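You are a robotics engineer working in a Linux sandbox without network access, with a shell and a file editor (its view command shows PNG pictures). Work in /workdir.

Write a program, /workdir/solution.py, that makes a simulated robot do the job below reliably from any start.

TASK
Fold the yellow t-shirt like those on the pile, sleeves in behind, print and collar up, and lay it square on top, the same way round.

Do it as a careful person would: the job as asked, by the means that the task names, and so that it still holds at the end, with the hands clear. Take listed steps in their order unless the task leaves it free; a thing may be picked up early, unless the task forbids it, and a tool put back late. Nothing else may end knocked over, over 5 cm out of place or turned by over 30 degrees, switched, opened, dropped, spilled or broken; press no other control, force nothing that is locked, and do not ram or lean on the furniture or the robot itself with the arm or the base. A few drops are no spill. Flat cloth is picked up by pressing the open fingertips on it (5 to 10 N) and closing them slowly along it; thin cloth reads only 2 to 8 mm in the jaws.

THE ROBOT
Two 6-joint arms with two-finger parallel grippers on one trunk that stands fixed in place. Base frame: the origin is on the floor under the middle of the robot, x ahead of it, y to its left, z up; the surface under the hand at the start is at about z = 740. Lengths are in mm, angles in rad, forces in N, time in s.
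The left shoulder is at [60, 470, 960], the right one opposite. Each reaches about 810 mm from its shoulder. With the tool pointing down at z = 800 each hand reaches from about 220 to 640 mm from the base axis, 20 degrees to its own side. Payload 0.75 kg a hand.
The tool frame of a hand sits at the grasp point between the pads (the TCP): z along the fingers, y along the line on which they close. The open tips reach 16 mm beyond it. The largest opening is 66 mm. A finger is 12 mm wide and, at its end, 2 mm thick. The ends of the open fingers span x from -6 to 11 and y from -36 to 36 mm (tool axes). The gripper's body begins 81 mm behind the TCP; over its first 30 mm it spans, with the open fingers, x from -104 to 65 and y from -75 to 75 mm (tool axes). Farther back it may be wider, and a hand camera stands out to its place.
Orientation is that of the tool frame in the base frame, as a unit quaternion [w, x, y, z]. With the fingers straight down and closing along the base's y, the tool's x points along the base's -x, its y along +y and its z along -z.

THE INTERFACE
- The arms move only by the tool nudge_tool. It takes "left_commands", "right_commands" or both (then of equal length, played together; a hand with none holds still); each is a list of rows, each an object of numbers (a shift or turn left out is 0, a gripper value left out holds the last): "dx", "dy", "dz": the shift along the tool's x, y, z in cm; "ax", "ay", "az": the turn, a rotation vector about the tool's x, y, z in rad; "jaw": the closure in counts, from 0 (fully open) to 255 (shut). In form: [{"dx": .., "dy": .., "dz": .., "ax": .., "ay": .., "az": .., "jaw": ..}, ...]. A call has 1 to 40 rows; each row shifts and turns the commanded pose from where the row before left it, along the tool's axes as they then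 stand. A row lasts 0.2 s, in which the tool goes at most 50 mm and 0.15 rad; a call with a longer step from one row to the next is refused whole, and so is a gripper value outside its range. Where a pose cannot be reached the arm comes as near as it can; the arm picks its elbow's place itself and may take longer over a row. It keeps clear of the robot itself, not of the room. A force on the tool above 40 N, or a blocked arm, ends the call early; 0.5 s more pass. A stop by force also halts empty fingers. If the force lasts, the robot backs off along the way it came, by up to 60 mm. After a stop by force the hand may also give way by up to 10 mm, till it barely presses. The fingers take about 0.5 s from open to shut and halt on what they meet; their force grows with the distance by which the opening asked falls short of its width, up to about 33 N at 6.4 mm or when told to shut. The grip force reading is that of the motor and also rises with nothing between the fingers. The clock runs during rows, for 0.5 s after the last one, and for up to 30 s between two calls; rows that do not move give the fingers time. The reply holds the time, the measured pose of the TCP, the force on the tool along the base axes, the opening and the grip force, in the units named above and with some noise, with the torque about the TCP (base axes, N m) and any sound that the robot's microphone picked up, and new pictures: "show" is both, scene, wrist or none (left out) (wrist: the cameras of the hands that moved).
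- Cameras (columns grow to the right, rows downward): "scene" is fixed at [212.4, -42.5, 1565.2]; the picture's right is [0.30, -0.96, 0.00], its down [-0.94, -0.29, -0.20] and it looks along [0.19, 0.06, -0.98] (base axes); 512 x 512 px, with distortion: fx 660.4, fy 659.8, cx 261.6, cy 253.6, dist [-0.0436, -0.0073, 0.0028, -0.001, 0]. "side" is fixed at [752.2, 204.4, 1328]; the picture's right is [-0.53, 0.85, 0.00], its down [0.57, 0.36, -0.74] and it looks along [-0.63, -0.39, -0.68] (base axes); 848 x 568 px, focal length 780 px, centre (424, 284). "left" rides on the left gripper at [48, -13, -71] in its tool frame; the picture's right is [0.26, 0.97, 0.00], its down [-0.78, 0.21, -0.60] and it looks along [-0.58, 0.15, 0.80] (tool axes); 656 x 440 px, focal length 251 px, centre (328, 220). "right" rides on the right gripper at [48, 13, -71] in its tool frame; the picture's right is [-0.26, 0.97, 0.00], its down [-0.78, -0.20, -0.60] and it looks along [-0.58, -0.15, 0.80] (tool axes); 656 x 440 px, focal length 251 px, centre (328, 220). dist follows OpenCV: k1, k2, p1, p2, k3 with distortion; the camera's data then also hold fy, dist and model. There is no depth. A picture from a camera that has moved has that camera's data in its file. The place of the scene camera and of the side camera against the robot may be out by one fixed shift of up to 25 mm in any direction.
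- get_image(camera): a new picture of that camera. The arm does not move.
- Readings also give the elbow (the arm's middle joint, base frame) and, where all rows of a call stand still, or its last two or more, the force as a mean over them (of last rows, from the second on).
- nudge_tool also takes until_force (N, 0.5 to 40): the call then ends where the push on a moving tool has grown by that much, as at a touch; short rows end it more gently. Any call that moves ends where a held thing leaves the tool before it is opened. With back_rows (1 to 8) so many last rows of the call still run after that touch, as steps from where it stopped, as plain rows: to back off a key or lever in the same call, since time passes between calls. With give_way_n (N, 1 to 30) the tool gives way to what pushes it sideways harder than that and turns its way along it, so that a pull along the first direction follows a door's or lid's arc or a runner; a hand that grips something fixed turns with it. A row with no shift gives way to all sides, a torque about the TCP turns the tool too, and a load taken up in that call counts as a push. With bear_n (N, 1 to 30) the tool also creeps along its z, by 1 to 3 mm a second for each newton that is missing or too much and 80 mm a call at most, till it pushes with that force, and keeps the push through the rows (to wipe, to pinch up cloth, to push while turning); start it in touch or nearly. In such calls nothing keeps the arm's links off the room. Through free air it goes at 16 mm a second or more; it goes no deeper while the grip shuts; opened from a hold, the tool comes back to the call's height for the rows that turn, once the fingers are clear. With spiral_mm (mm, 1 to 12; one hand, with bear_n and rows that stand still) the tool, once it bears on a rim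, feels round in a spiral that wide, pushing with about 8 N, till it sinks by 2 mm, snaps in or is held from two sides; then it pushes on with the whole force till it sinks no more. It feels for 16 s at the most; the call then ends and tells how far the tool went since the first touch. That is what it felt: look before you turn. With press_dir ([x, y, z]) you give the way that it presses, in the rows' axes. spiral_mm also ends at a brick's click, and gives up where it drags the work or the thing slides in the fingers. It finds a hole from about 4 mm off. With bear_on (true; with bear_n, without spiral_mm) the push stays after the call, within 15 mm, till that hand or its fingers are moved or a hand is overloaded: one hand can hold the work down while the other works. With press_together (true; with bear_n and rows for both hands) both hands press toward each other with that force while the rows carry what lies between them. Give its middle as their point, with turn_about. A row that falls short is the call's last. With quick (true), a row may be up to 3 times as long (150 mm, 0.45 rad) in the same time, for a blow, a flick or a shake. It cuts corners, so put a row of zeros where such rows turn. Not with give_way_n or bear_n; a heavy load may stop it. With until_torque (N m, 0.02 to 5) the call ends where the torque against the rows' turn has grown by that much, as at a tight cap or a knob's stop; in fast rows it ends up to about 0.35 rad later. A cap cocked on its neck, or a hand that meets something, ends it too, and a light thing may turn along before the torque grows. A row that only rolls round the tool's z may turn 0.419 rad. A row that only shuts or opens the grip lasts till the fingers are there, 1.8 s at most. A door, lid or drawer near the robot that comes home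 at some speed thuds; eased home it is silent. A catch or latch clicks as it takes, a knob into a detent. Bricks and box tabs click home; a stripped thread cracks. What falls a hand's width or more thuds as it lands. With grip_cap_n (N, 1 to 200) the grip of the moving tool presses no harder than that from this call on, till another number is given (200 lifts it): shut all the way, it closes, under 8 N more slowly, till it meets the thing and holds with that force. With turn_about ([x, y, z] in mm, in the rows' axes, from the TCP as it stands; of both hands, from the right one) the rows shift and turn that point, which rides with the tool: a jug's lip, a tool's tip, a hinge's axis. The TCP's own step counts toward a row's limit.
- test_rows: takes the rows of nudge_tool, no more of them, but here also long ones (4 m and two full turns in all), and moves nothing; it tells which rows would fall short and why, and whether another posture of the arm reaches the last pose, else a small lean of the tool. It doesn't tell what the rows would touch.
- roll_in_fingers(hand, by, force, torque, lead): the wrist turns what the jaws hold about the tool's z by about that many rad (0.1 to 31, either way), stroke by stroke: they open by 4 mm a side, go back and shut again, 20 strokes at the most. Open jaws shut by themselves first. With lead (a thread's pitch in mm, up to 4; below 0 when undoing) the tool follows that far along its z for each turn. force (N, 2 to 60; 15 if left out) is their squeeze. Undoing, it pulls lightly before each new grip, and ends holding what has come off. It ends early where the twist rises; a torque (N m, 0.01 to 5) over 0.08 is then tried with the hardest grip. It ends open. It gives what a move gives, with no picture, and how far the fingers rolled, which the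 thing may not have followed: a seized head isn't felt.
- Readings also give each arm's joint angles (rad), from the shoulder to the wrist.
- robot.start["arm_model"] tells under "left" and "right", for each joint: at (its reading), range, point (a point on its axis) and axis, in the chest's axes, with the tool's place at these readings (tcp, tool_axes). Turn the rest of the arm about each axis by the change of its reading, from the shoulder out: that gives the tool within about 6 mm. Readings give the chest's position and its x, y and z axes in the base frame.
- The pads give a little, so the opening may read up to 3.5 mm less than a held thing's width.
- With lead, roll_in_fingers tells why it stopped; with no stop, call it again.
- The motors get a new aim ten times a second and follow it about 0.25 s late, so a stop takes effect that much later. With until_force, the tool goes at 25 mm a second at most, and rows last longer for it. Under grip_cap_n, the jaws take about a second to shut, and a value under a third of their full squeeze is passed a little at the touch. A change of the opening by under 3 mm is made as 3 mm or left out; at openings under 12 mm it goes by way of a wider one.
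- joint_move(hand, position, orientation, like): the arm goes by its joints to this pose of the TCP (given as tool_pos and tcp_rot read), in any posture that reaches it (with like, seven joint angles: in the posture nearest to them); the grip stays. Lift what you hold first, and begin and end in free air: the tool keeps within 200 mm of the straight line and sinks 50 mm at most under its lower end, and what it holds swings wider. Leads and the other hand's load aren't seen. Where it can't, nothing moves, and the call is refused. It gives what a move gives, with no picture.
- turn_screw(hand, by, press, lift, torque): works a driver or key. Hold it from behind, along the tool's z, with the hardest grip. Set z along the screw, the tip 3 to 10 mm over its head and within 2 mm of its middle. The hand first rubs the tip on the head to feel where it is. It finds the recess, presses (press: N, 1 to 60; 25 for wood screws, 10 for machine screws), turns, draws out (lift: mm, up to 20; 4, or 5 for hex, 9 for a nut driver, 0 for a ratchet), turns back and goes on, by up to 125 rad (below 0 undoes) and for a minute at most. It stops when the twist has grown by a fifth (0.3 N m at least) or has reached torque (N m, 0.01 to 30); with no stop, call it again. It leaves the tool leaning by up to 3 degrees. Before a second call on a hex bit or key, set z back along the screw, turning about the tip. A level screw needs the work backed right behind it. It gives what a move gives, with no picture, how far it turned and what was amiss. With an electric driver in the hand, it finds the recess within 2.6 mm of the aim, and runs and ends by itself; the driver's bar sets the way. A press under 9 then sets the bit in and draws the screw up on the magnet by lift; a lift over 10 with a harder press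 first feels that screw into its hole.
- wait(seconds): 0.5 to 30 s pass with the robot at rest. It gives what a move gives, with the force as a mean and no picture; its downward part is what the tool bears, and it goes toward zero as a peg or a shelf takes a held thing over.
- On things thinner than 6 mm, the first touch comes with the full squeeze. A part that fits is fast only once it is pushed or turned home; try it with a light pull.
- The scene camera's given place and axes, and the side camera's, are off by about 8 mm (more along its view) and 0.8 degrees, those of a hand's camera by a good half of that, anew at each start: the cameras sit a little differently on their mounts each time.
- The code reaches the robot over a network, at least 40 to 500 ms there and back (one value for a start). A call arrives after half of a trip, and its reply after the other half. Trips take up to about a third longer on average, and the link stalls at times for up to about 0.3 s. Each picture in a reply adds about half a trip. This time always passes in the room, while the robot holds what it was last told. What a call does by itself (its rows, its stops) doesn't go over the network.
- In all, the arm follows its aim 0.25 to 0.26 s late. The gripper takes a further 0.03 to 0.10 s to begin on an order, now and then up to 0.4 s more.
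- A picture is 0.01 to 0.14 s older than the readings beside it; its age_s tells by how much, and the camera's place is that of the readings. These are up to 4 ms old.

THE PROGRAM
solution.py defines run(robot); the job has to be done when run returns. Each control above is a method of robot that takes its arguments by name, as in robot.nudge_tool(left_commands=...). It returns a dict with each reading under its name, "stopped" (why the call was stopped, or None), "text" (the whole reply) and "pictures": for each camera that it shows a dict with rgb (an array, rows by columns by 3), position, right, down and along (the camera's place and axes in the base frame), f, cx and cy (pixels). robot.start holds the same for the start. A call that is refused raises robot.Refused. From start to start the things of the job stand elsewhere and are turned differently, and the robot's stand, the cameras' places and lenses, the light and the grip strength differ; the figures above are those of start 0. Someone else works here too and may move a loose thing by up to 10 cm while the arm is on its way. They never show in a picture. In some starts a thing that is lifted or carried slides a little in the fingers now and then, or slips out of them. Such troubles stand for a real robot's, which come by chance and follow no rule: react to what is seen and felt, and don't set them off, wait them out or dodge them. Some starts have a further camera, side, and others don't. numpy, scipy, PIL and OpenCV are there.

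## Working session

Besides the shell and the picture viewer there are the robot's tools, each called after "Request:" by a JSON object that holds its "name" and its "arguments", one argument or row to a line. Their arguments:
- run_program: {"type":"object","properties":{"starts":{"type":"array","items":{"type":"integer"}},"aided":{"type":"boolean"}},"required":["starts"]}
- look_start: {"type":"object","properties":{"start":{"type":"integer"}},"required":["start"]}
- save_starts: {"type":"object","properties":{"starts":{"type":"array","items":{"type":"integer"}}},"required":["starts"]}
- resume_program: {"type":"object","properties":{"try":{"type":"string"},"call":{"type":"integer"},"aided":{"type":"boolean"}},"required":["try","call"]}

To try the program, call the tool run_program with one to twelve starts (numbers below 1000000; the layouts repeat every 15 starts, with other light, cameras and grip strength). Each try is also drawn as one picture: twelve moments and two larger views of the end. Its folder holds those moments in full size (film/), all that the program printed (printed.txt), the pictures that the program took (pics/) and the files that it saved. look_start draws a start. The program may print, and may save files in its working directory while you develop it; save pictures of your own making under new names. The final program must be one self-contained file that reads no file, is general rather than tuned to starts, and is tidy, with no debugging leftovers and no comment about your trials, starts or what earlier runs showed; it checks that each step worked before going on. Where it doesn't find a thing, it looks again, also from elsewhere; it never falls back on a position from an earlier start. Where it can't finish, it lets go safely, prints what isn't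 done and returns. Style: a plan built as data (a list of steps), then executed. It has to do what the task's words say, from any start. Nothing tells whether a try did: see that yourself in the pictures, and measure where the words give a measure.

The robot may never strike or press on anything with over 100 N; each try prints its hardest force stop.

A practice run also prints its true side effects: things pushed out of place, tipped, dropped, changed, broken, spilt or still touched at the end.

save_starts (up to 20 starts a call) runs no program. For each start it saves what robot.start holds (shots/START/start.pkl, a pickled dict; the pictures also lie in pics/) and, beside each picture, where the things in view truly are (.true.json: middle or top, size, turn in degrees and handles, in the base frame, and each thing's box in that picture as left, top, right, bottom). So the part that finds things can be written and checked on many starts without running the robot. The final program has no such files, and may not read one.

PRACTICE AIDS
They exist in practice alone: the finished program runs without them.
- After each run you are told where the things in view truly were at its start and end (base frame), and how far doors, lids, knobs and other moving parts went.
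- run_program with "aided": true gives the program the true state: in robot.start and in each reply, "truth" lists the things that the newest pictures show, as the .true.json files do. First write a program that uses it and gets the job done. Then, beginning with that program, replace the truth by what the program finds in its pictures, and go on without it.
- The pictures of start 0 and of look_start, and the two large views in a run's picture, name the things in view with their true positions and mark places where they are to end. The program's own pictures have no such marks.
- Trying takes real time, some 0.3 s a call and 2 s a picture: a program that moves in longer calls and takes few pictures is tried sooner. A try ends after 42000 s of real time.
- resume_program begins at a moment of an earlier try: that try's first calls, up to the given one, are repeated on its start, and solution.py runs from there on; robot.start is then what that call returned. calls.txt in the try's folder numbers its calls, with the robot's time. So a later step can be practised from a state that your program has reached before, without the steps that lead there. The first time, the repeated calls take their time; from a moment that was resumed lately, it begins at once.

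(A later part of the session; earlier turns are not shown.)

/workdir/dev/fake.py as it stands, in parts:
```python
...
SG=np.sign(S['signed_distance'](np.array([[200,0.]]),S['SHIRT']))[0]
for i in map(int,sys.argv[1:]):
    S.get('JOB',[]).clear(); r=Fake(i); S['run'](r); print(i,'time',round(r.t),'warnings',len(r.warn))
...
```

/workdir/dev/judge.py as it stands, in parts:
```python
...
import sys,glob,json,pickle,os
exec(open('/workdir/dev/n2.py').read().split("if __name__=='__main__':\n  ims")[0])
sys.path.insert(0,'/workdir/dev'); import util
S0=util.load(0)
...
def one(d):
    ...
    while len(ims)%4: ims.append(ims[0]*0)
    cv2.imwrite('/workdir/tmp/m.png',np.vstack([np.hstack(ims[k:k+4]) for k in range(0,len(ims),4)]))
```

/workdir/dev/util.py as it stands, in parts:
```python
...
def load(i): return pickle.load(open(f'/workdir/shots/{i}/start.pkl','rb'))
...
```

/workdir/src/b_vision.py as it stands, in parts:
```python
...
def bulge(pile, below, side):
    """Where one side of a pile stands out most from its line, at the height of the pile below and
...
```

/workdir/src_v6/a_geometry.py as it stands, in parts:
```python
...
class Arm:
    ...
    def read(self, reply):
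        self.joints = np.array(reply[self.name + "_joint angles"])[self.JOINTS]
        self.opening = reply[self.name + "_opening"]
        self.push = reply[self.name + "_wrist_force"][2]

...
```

```bash
cd /workdir; sed 's/^for i in map(int,sys.argv\[1:\]):/import itertools\nCY=itertools.cycle([175,175,30,30,100,100])\nS["bulge"]=lambda p,b,side:(next(CY),side*98,20.0)\nCNT=itertools.count()\nS["Job"].print_shown=lambda j:0.8 if next(CNT)%12<2 else 1.0\nfor i in map(int,sys.argv[1:]):/' dev/fake.py > dev/fake2.py; (OMP_NUM_THREADS=1 timeout 280 python3 dev/fake2.py 5 > tmp/f1.txt 2>&1 &  OMP_NUM_THREADS=1 timeout 280 python3 dev/fake2.py 9 > tmp/f2.txt 2>&1; wait); cat tmp/f1.txt tmp/f2.txt; cat > tmp/t9.py <<'EOF'
import sys
exec(open('/workdir/dev/judge.py').read().split("def one(d):")[0])
for f in sorted(glob.glob('/workdir/tmp/cache/*.pkl')):
    old,new=pickle.load(open(f,'rb'))
    print(f.split('/')[-1][:-4],[np.round(bulge(new,old,s)).tolist() for s in (1,-1)])
EOF
OMP_NUM_THREADS=1 python3 tmp/t9.py
```

```text
Gave up: the step's check keeps failing. Not done: leave it square, with nothing sticking out.
5 time 612 warnings 2
    ('left', 'short', 7, ((570.0), (250.0), (820.0), (-120.0), (-0.0), (0.0)))
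    ('right', 'short', 9, ((560.0), (-70.0), (770.0), (90.0), (0.0), (30.0)))
Gave up: the step's check keeps failing. Not done: leave it square, with nothing sticking out.
9 time 609 warnings 2
    ('left', 'short', 7, ((570.0), (250.0), (820.0), (-120.0), (-0.0), (0.0)))
    ('right', 'short', 8, ((560.0), (-70.0), (770.0), (90.0), (0.0), (30.0)))
057_start556 [[89.0, 96.0, 4.0], [117.0, -105.0, 1.0]]
057_start557 [[188.0, 88.0, 3.0], [113.0, -106.0, 4.0]]
057_start558 [[33.0, 102.0, 2.0], [86.0, -93.0, 1.0]]
057_start559 [[27.0, 94.0, 2.0], [77.0, -106.0, 3.0]]
057_start560 [[190.0, 87.0, 3.0], [16.0, -107.0, 2.0]]
057_start562 [[49.0, 88.0, 11.0], [80.0, -88.0, 1.0]]
057_start563 [[163.0, 92.0, 5.0], [37.0, -91.0, 1.0]]
057_start564 [[62.0, 97.0, 1.0], [62.0, -103.0, 1.0]]
057_start566 [[96.0, 99.0, 1.0], [129.0, -95.0, 3.0]]
057_start567 [[101.0, 95.0, 2.0], [20.0, -105.0, 9.0]]
057_start568 [[132.0, 96.0, 1.0], [18.0, -100.0, 7.0]]
057_start569 [[88.0, 100.0, 1.0], [193.0, -92.0, 5.0]]
058_start570 [[186.0, 90.0, 1.0], [25.0, -98.0, 11.0]]
058_start571 [[130.0, 104.0, 2.0], [32.0, -88.0, 4.0]]
058_start572 [[99.0, 98.0, 2.0], [101.0, -100.0, 5.0]]
058_start573 [[174.0, 96.0, 3.0], [188.0, -89.0, 4.0]]
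058_start575 [[129.0, 89.0, 11.0], [49.0, -119.0, 4.0]]
058_start576 [[93.0, 97.0, 4.0], [152.0, -99.0, 3.0]]
058_start577 [[126.0, 100.0, 1.0], [113.0, -110.0, 2.0]]
058_start578 [[37.0, 94.0, 3.0], [136.0, -103.0, 4.0]]
058_start579 [[138.0, 106.0, 1.0], [176.0, -93.0, 19.0]]
058_start580 [[93.0, 98.0, 2.0], [197.0, -94.0, 5.0]]
```

```bash
cd /workdir; cp solution.py tmp/clean_e.py; cp -r src src_v7; awk 'length>120' solution.py | wc -l; grep -nE "open\(|pickle|truth|imwrite|np\.load|np\.save" solution.py; wc -l solution.py
```

```text
0
1303 solution.py
```

Request:
{"name": "run_program", "arguments": {
  "starts": [588,589,590,591,592,593,594,595,596,597,598,599],
  "aided": false
}}

```text
start 588: the simulator could not run this start; take another

start 589: the program ran to its end; ended at 473 s after 338 calls; force stops 0; side effects: none; picture: runs/059_start589/film.png
truly, at the start (base frame, mm): yellow t-shirt middle [470.0, 106.0, 742.0], its own corners (two of the hem, then the upper outer ends) [[233.0, -53.0, 742.0], [244.0, 280.0, 742.0], [593.0, 354.0, 743.0], [576.0, -150.0, 743.0]], the middle of its top edge [673.0, 99.0, 742.0], 100% lying open; folded yellow t-shirt middle [351.0, -304.0, 792.0], turned -88.0 degrees; folded yellow t-shirt middle [364.0, -303.0, 771.0], turned -87.0 degrees; folded yellow t-shirt middle [357.0, -300.0, 750.0], turned -89.0 degrees
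truly, at the end (base frame, mm): yellow t-shirt middle [339.0, -308.0, 816.0], its own corners (two of the hem, then the upper outer ends) [[448.0, -232.0, 804.0], [430.0, -373.0, 804.0], [368.0, -269.0, 826.0], [364.0, -341.0, 824.0]], the middle of its top edge [449.0, -298.0, 804.0], 28% lying open; folded yellow t-shirt middle [351.0, -304.0, 792.0], turned -88.0 degrees; folded yellow t-shirt middle [364.0, -303.0, 771.0], turned -87.0 degrees; folded yellow t-shirt middle [357.0, -300.0, 750.0], turned -89.0 degrees

start 590: the simulator could not run this start; take another

start 591: the program ran to its end; ended at 728 s after 441 calls; force stops 0; side effects: none; picture: runs/059_start591/film.png
truly, at the start (base frame, mm): yellow t-shirt middle [427.0, -68.0, 742.0], its own corners (two of the hem, then the upper outer ends) [[196.0, -235.0, 742.0], [195.0, 98.0, 742.0], [542.0, 185.0, 743.0], [542.0, -320.0, 743.0]], the middle of its top edge [630.0, -68.0, 742.0], 100% lying open; folded yellow t-shirt middle [437.0, -528.0, 792.0], turned -115.0 degrees; folded yellow t-shirt middle [444.0, -531.0, 771.0], turned -114.0 degrees; folded yellow t-shirt middle [440.0, -522.0, 750.0], turned -117.0 degrees
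truly, at the end (base frame, mm): yellow t-shirt middle [434.0, -533.0, 815.0], its own corners (two of the hem, then the upper outer ends) [[540.0, -534.0, 807.0], [461.0, -620.0, 803.0], [479.0, -510.0, 812.0], [434.0, -578.0, 815.0]], the middle of its top edge [526.0, -607.0, 802.0], 29% lying open; folded yellow t-shirt middle [437.0, -528.0, 792.0], turned -115.0 degrees; folded yellow t-shirt middle [443.0, -531.0, 771.0], turned -114.0 degrees; folded yellow t-shirt middle [440.0, -522.0, 750.0], turned -117.0 degrees
Gave up: the step's check keeps failing. Not done: take out any ridge or crease; leave it square, with nothing sticking out.

start 592: the simulator could not run this start; take another

start 593: the simulator could not run this start; take another

start 594: the program ran to its end; ended at 491 s after 334 calls; force stops 0; side effects: none; picture: runs/059_start594/film.png
truly, at the start (base frame, mm): yellow t-shirt middle [429.0, 23.0, 742.0], its own corners (two of the hem, then the upper outer ends) [[181.0, -117.0, 742.0], [217.0, 214.0, 742.0], [569.0, 261.0, 742.0], [515.0, -240.0, 743.0]], the middle of its top edge [631.0, 1.0, 742.0], 100% lying open; folded yellow t-shirt middle [339.0, -400.0, 792.0], turned -69.0 degrees; folded yellow t-shirt middle [350.0, -401.0, 771.0], turned -68.0 degrees; folded yellow t-shirt middle [342.0, -396.0, 750.0], turned -70.0 degrees
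truly, at the end (base frame, mm): yellow t-shirt middle [339.0, -401.0, 816.0], its own corners (two of the hem, then the upper outer ends) [[415.0, -317.0, 813.0], [445.0, -400.0, 810.0], [375.0, -366.0, 835.0], [379.0, -429.0, 813.0]], the middle of its top edge [440.0, -350.0, 822.0], 27% lying open; folded yellow t-shirt middle [339.0, -400.0, 792.0], turned -69.0 degrees; folded yellow t-shirt middle [350.0, -401.0, 771.0], turned -68.0 degrees; folded yellow t-shirt middle [342.0, -396.0, 750.0], turned -70.0 degrees

start 595: the program ran to its end; ended at 483 s after 331 calls; force stops 0; side effects: none; picture: runs/059_start595/film.png
truly, at the start (base frame, mm): yellow t-shirt middle [447.0, 139.0, 742.0], its own corners (two of the hem, then the upper outer ends) [[228.0, -43.0, 742.0], [204.0, 289.0, 742.0], [544.0, 399.0, 743.0], [580.0, -104.0, 743.0]], the middle of its top edge [649.0, 154.0, 742.0], 100% lying open; folded yellow t-shirt middle [399.0, -294.0, 792.0], turned -95.0 degrees; folded yellow t-shirt middle [409.0, -300.0, 771.0], turned -94.0 degrees; folded yellow t-shirt middle [403.0, -296.0, 750.0], turned -96.0 degrees
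truly, at the end (base frame, mm): yellow t-shirt middle [385.0, -289.0, 815.0], its own corners (two of the hem, then the upper outer ends) [[481.0, -259.0, 806.0], [490.0, -314.0, 814.0], [404.0, -251.0, 822.0], [405.0, -336.0, 817.0]], the middle of its top edge [497.0, -286.0, 811.0], 27% lying open; folded yellow t-shirt middle [399.0, -294.0, 792.0], turned -95.0 degrees; folded yellow t-shirt middle [409.0, -300.0, 771.0], turned -94.0 degrees; folded yellow t-shirt middle [403.0, -296.0, 750.0], turned -96.0 degrees

start 596: the program ran to its end; ended at 468 s after 328 calls; force stops 0; side effects: none; picture: runs/059_start596/film.png
truly, at the start (base frame, mm): yellow t-shirt middle [459.0, 93.0, 742.0], its own corners (two of the hem, then the upper outer ends) [[229.0, -75.0, 742.0], [227.0, 258.0, 742.0], [572.0, 346.0, 743.0], [576.0, -159.0, 743.0]], the middle of its top edge [662.0, 94.0, 742.0], 100% lying open; folded yellow t-shirt middle [421.0, -396.0, 792.0], turned -105.0 degrees; folded yellow t-shirt middle [430.0, -405.0, 771.0], turned -103.0 degrees; folded yellow t-shirt middle [425.0, -396.0, 750.0], turned -106.0 degrees
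truly, at the end (base frame, mm): yellow t-shirt middle [414.0, -390.0, 814.0], its own corners (two of the hem, then the upper outer ends) [[529.0, -373.0, 806.0], [527.0, -483.0, 809.0], [434.0, -360.0, 816.0], [419.0, -434.0, 810.0]], the middle of its top edge [515.0, -408.0, 808.0], 27% lying open; folded yellow t-shirt middle [421.0, -396.0, 792.0], turned -105.0 degrees; folded yellow t-shirt middle [430.0, -405.0, 771.0], turned -103.0 degrees; folded yellow t-shirt middle [425.0, -396.0, 750.0], turned -106.0 degrees

start 597: the program ran to its end; ended at 511 s after 328 calls; force stops 0; side effects: none; picture: runs/059_start597/film.png
truly, at the start (base frame, mm): yellow t-shirt middle [437.0, 91.0, 742.0], its own corners (two of the hem, then the upper outer ends) [[192.0, -55.0, 742.0], [222.0, 277.0, 742.0], [574.0, 331.0, 743.0], [525.0, -169.0, 742.0]], the middle of its top edge [639.0, 72.0, 742.0], 100% lying open; folded yellow t-shirt middle [352.0, -349.0, 792.0], turned -84.0 degrees; folded yellow t-shirt middle [365.0, -345.0, 771.0], turned -83.0 degrees; folded yellow t-shirt middle [358.0, -342.0, 750.0], turned -86.0 degrees
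truly, at the end (base frame, mm): yellow t-shirt middle [350.0, -355.0, 815.0], its own corners (two of the hem, then the upper outer ends) [[448.0, -289.0, 804.0], [455.0, -387.0, 811.0], [383.0, -314.0, 829.0], [373.0, -404.0, 812.0]], the middle of its top edge [466.0, -343.0, 807.0], 28% lying open; folded yellow t-shirt middle [352.0, -349.0, 792.0], turned -84.0 degrees; folded yellow t-shirt middle [365.0, -345.0, 771.0], turned -83.0 degrees; folded yellow t-shirt middle [358.0, -342.0, 750.0], turned -86.0 degrees

start 598: the program ran to its end; ended at 521 s after 343 calls; force stops 0; side effects: none; picture: runs/059_start598/film.png
truly, at the start (base frame, mm): yellow t-shirt middle [431.0, 71.0, 742.0], its own corners (two of the hem, then the upper outer ends) [[184.0, -71.0, 742.0], [217.0, 260.0, 742.0], [570.0, 311.0, 743.0], [520.0, -191.0, 743.0]], the middle of its top edge [633.0, 51.0, 742.0], 100% lying open; folded yellow t-shirt middle [360.0, -326.0, 792.0], turned -75.0 degrees; folded yellow t-shirt middle [371.0, -323.0, 771.0], turned -74.0 degrees; folded yellow t-shirt middle [364.0, -317.0, 750.0], turned -77.0 degrees
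truly, at the end (base frame, mm): yellow t-shirt middle [351.0, -324.0, 816.0], its own corners (two of the hem, then the upper outer ends) [[451.0, -257.0, 808.0], [449.0, -358.0, 805.0], [367.0, -279.0, 818.0], [376.0, -370.0, 812.0]], the middle of its top edge [452.0, -298.0, 807.0], 26% lying open; folded yellow t-shirt middle [359.0, -326.0, 792.0], turned -75.0 degrees; folded yellow t-shirt middle [371.0, -323.0, 771.0], turned -74.0 degrees; folded yellow t-shirt middle [364.0, -317.0, 750.0], turned -77.0 degrees

start 599: the program ran to its end; ended at 513 s after 335 calls; force stops 0; side effects: none; picture: runs/059_start599/film.png
truly, at the start (base frame, mm): yellow t-shirt middle [462.0, 153.0, 742.0], its own corners (two of the hem, then the upper outer ends) [[276.0, -63.0, 742.0], [198.0, 261.0, 742.0], [515.0, 425.0, 743.0], [632.0, -65.0, 743.0]], the middle of its top edge [659.0, 201.0, 742.0], 100% lying open; folded yellow t-shirt middle [461.0, -300.0, 792.0], turned -97.0 degrees; folded yellow t-shirt middle [471.0, -308.0, 771.0], turned -96.0 degrees; folded yellow t-shirt middle [465.0, -303.0, 750.0], turned -99.0 degrees
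truly, at the end (base frame, mm): yellow t-shirt middle [441.0, -300.0, 816.0], its own corners (two of the hem, then the upper outer ends) [[530.0, -284.0, 804.0], [527.0, -350.0, 815.0], [476.0, -270.0, 830.0], [450.0, -348.0, 814.0]], the middle of its top edge [541.0, -320.0, 804.0], 27% lying open; folded yellow t-shirt middle [461.0, -300.0, 792.0], turned -97.0 degrees; folded yellow t-shirt middle [471.0, -308.0, 771.0], turned -96.0 degrees; folded yellow t-shirt middle [465.0, -303.0, 750.0], turned -99.0 degrees
```

```bash
cd /workdir; cmp solution.py tmp/clean_e.py && echo same; ls -d runs/059*; for d in runs/059*; do echo "$d: $(cat $d/printed.txt 2>/dev/null | tr '\n' ' ')"; done; OMP_NUM_THREADS=1 timeout 400 python3 dev/judge.py 059
```

```text
same
runs/059_start588
runs/059_start589
runs/059_start590
runs/059_start591
runs/059_start592
runs/059_start593
runs/059_start594
runs/059_start595
runs/059_start596
runs/059_start597
runs/059_start598
runs/059_start599
runs/059_start588: 
runs/059_start589: 
runs/059_start590: 
runs/059_start591: Gave up: the step's check keeps failing. Not done: take out any ridge or crease; leave it square, with nothing sticking out. 
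runs/059_start592: 
runs/059_start593: 
runs/059_start594: 
runs/059_start595: 
runs/059_start596: 
runs/059_start597: 
runs/059_start598: 
runs/059_start599: 
multiprocessing.pool.RemoteTraceback: 
"""
Traceback (most recent call last):
  File "/workdir/dev/judge.py", line 52, in one
    s=d.split('start')[-1]; before,after,ag=rebuild(d)
                                            ~~~~~~~^^^
  File "/workdir/dev/judge.py", line 33, in rebuild
    j=max(i for i,f in enumerate(files) if n(f)=='scene' and i>8 and all(n(g)=='right' for g in files[i-8:i]))
ValueError: max() iterable argument is empty
"""

The above exception was the direct cause of the following exception:

Traceback (most recent call last):
  File "/workdir/dev/judge.py", line 64, in <module>
    with Pool(2) as p: R=p.map(one,ds)
                         ~~~~~^^^^^^^^
ValueError: max() iterable argument is empty
```

```bash
cd /workdir; cat > tmp/j59.py <<'EOF'
import sys
exec(open('/workdir/dev/judge.py').read().split("if __name__=='__main__':\n    from multi")[0])
def safe(d):
    try: return one(d)
    except Exception as e: return d+' '+repr(e), np.zeros((300,300,3),np.uint8)
if __name__=='__main__':
    from multiprocessing import Pool
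    cv2.setNumThreads(1)
    with Pool(2) as p: R=p.map(safe,[f'/workdir/runs/059_start{s}' for s in (589,591,594,595,596,597,598,599)],1)
    for t,_ in R: print(t)
    ims=[i for _,i in R]
    cv2.imwrite('/workdir/tmp/m.png',np.vstack([np.hstack(ims[k:k+4]) for k in (0,4)]))
EOF
OMP_NUM_THREADS=1 timeout 100 python3 tmp/j59.py; for s in 589 591 594 595 596 597 598 599; do echo "$s $(ls runs/059_start$s/pics/*.png | wc -l) pics; $(grep -ciE 'left the|slip|stopped' runs/059_start$s/calls.txt)"; done
```

```text
589 pile 222x180 shirt u [ -4 220] v [-102   94] size 224x196 30:-98..93 110:-101..92 190:-96..83 print 0.97 off [ 7.6 -3.6] turn -0
591 pile 222x180 shirt u [  4 230] v [-115   98] size 226x213 30:-91..76 110:-111..88 190:-98..96 print 0.83 off [ 26.2 -21.4] turn -17
594 pile 221x178 shirt u [ -1 232] v [-95  94] size 233x189 30:-91..92 110:-93..93 190:-93..83 print 1.00 off [18.1 -2.9] turn 2
595 pile 221x179 shirt u [ -3 224] v [-102   99] size 227x201 30:-99..93 110:-93..98 190:-83..89 print 1.02 off [ 7.6 -1.1] turn 4
596 pile 222x182 shirt u [  2 236] v [-100  102] size 234x202 30:-99..97 110:-93..101 190:-91..94 print 1.02 off [-2.  -1.3] turn 3
597 pile 223x180 shirt u [  5 227] v [-107   93] size 222x200 30:-103..93 110:-104..91 190:-104..83 print 1.01 off [19.1 -7.2] turn 0
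598 pile 221x178 shirt u [  7 226] v [-92 100] size 219x192 30:-92..100 110:-90..94 190:-85..85 print 0.97 off [9.7 0.1] turn -1
599 pile 222x181 shirt u [-11 212] v [-103   98] size 223x201 30:-96..97 110:-102..89 190:-94..77 print 0.98 off [ 0.1 -5.6] turn -3
589 131 pics; 0
591 159 pics; 0
594 131 pics; 0
595 131 pics; 0
596 131 pics; 0
597 131 pics; 0
598 139 pics; 0
599 133 pics; 0
```

View /workdir/tmp/m.png

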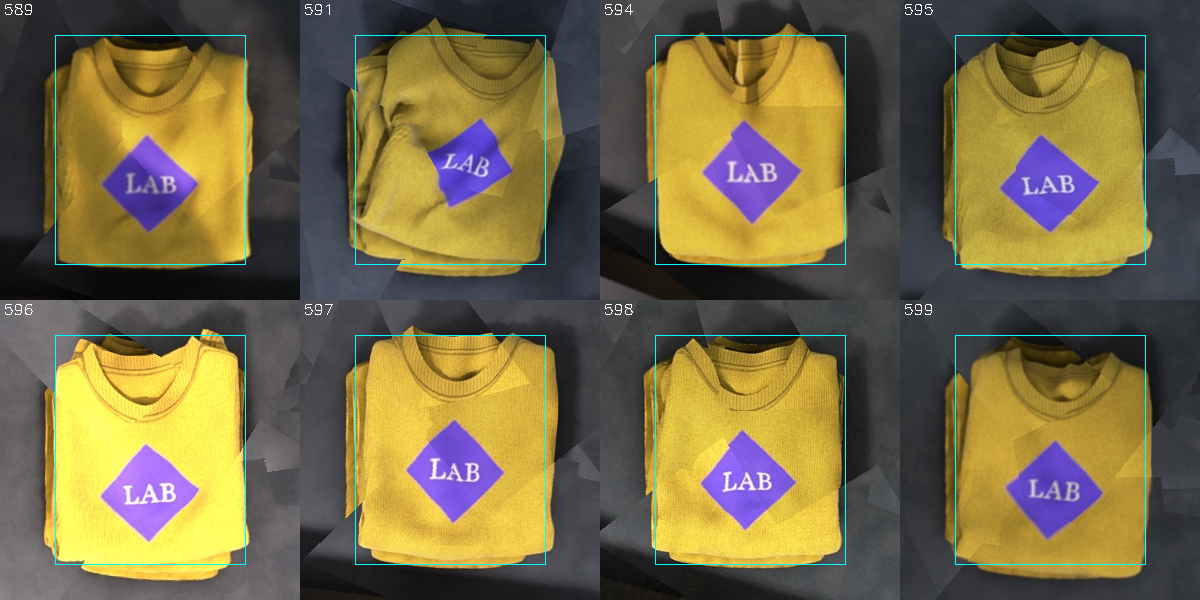

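```bash
cd /workdir; timeout 40 python3 - <<'EOF'
import glob,cv2,numpy as np,itertools
rows=[]
for s in (594,596,591):
    fs=sorted(glob.glob(f'runs/059_start{s}/pics/*.png'))
    pick=[fs[-6],fs[-3],fs[-2],fs[-1]] if s!=591 else [fs[-34],fs[-30],fs[-6],fs[-2]]
    row=[]
    for f in pick:
        im=cv2.imread(f); b,g,r=[im[...,k].astype(int) for k in range(3)]
        m=((r-b>60)&(g>0.58*r)).astype(np.uint8); n,lab,st,c=cv2.connectedComponentsWithStats(m); x,y,w,h=st[1+st[1:,4].argmax(),:4]
        side=max(w,h)+30; t=cv2.resize(cv2.getRectSubPix(im,(int(side),int(side)),(float(x+w/2),float(y+h/2))),(340,340),interpolation=cv2.INTER_CUBIC)
        cv2.putText(t,f"{s} {f.split('/')[-1]}",(3,14),0,.5,(255,255,255),1); row.append(t)
    rows.append(np.hstack(row))
cv2.imwrite('tmp/o.png',np.vstack(rows))
for s in (589,591,597,598,599):
    fs=sorted(glob.glob(f'runs/059_start{s}/pics/*.png'))
    print(s,''.join({'left':'l','right':'r','scene':'S','side':'D'}[f.split('_')[-1][:-4]] for f in fs))
EOF
```

```text
589 lrSDlrSDlrlrlrSDlrlrlrlrlrrrrrrrrlrSDlrlrrlSlrSDlrlrlrSlrSDlrlrrlSlrSDlrlrlrSlrSDlrlrrlSlrSDlrlrlrSlrSDlrlrrrrrrrrrSrrrrrrrrrrrrrrr
591 lrSDlrSDlrlrlrSDlrlrlrlrlrrrrrrrrlrSDlrlrrlSlrSDlrlrlrSlrSDlrlrrlSlrSDlrlrlrSlrSDlrlrrlSlrSDlrlrlrSlrSDlrlrrrrrrrrrSrrrrrrrrrrrrrrrrrrrrrrrrrrrrrrrrrrrrrrrrrrr
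597 lrSDlrSDlrlrlrSDlrlrlrlrlrrrrrrrrlrSDlrlrrlSlrSDlrlrlrSlrSDlrlrrlSlrSDlrlrlrSlrSDlrlrrlSlrSDlrlrlrSlrSDlrlrrrrrrrrrSrrrrrrrrrrrrrrr
598 lrSDlrSDlrlrlrSDlrlrlrlrlrrrrrrrrlrSDlrlrrlSlrSDlrlrlrSlrSDlrlrrlSlrSDlrlrlrSlrSDlrlrrlSlrSDlrlrlrSlrSDlrlrrrrrrrrrSlrSDlrlrrrrrrrrrrrrrrrr
599 lrSDlrSDlrlrlrSDlrlrlrlrlrrrrrrrrlrSDlrlrrlSlrSDlrlrlrSlrSDlrlrrlSlrSDlrlrlrSlrSDlrlrrlSlrSDlrlrlrSlrSDlrlrrrrrrrrrSrrrrrrrrrrrrrrrrr
```

View /workdir/tmp/o.png

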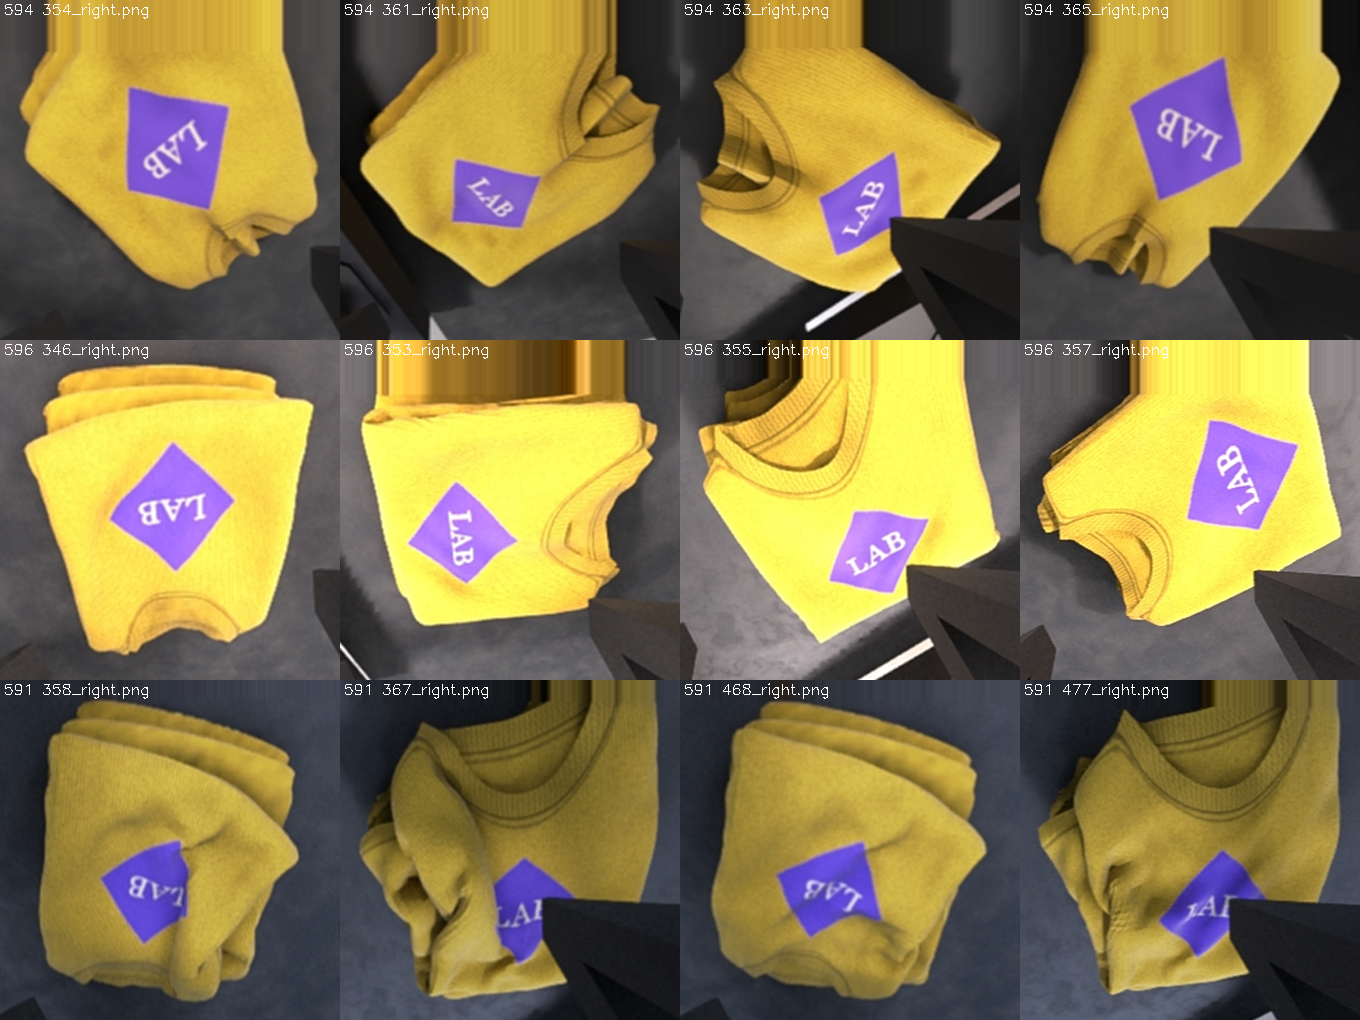

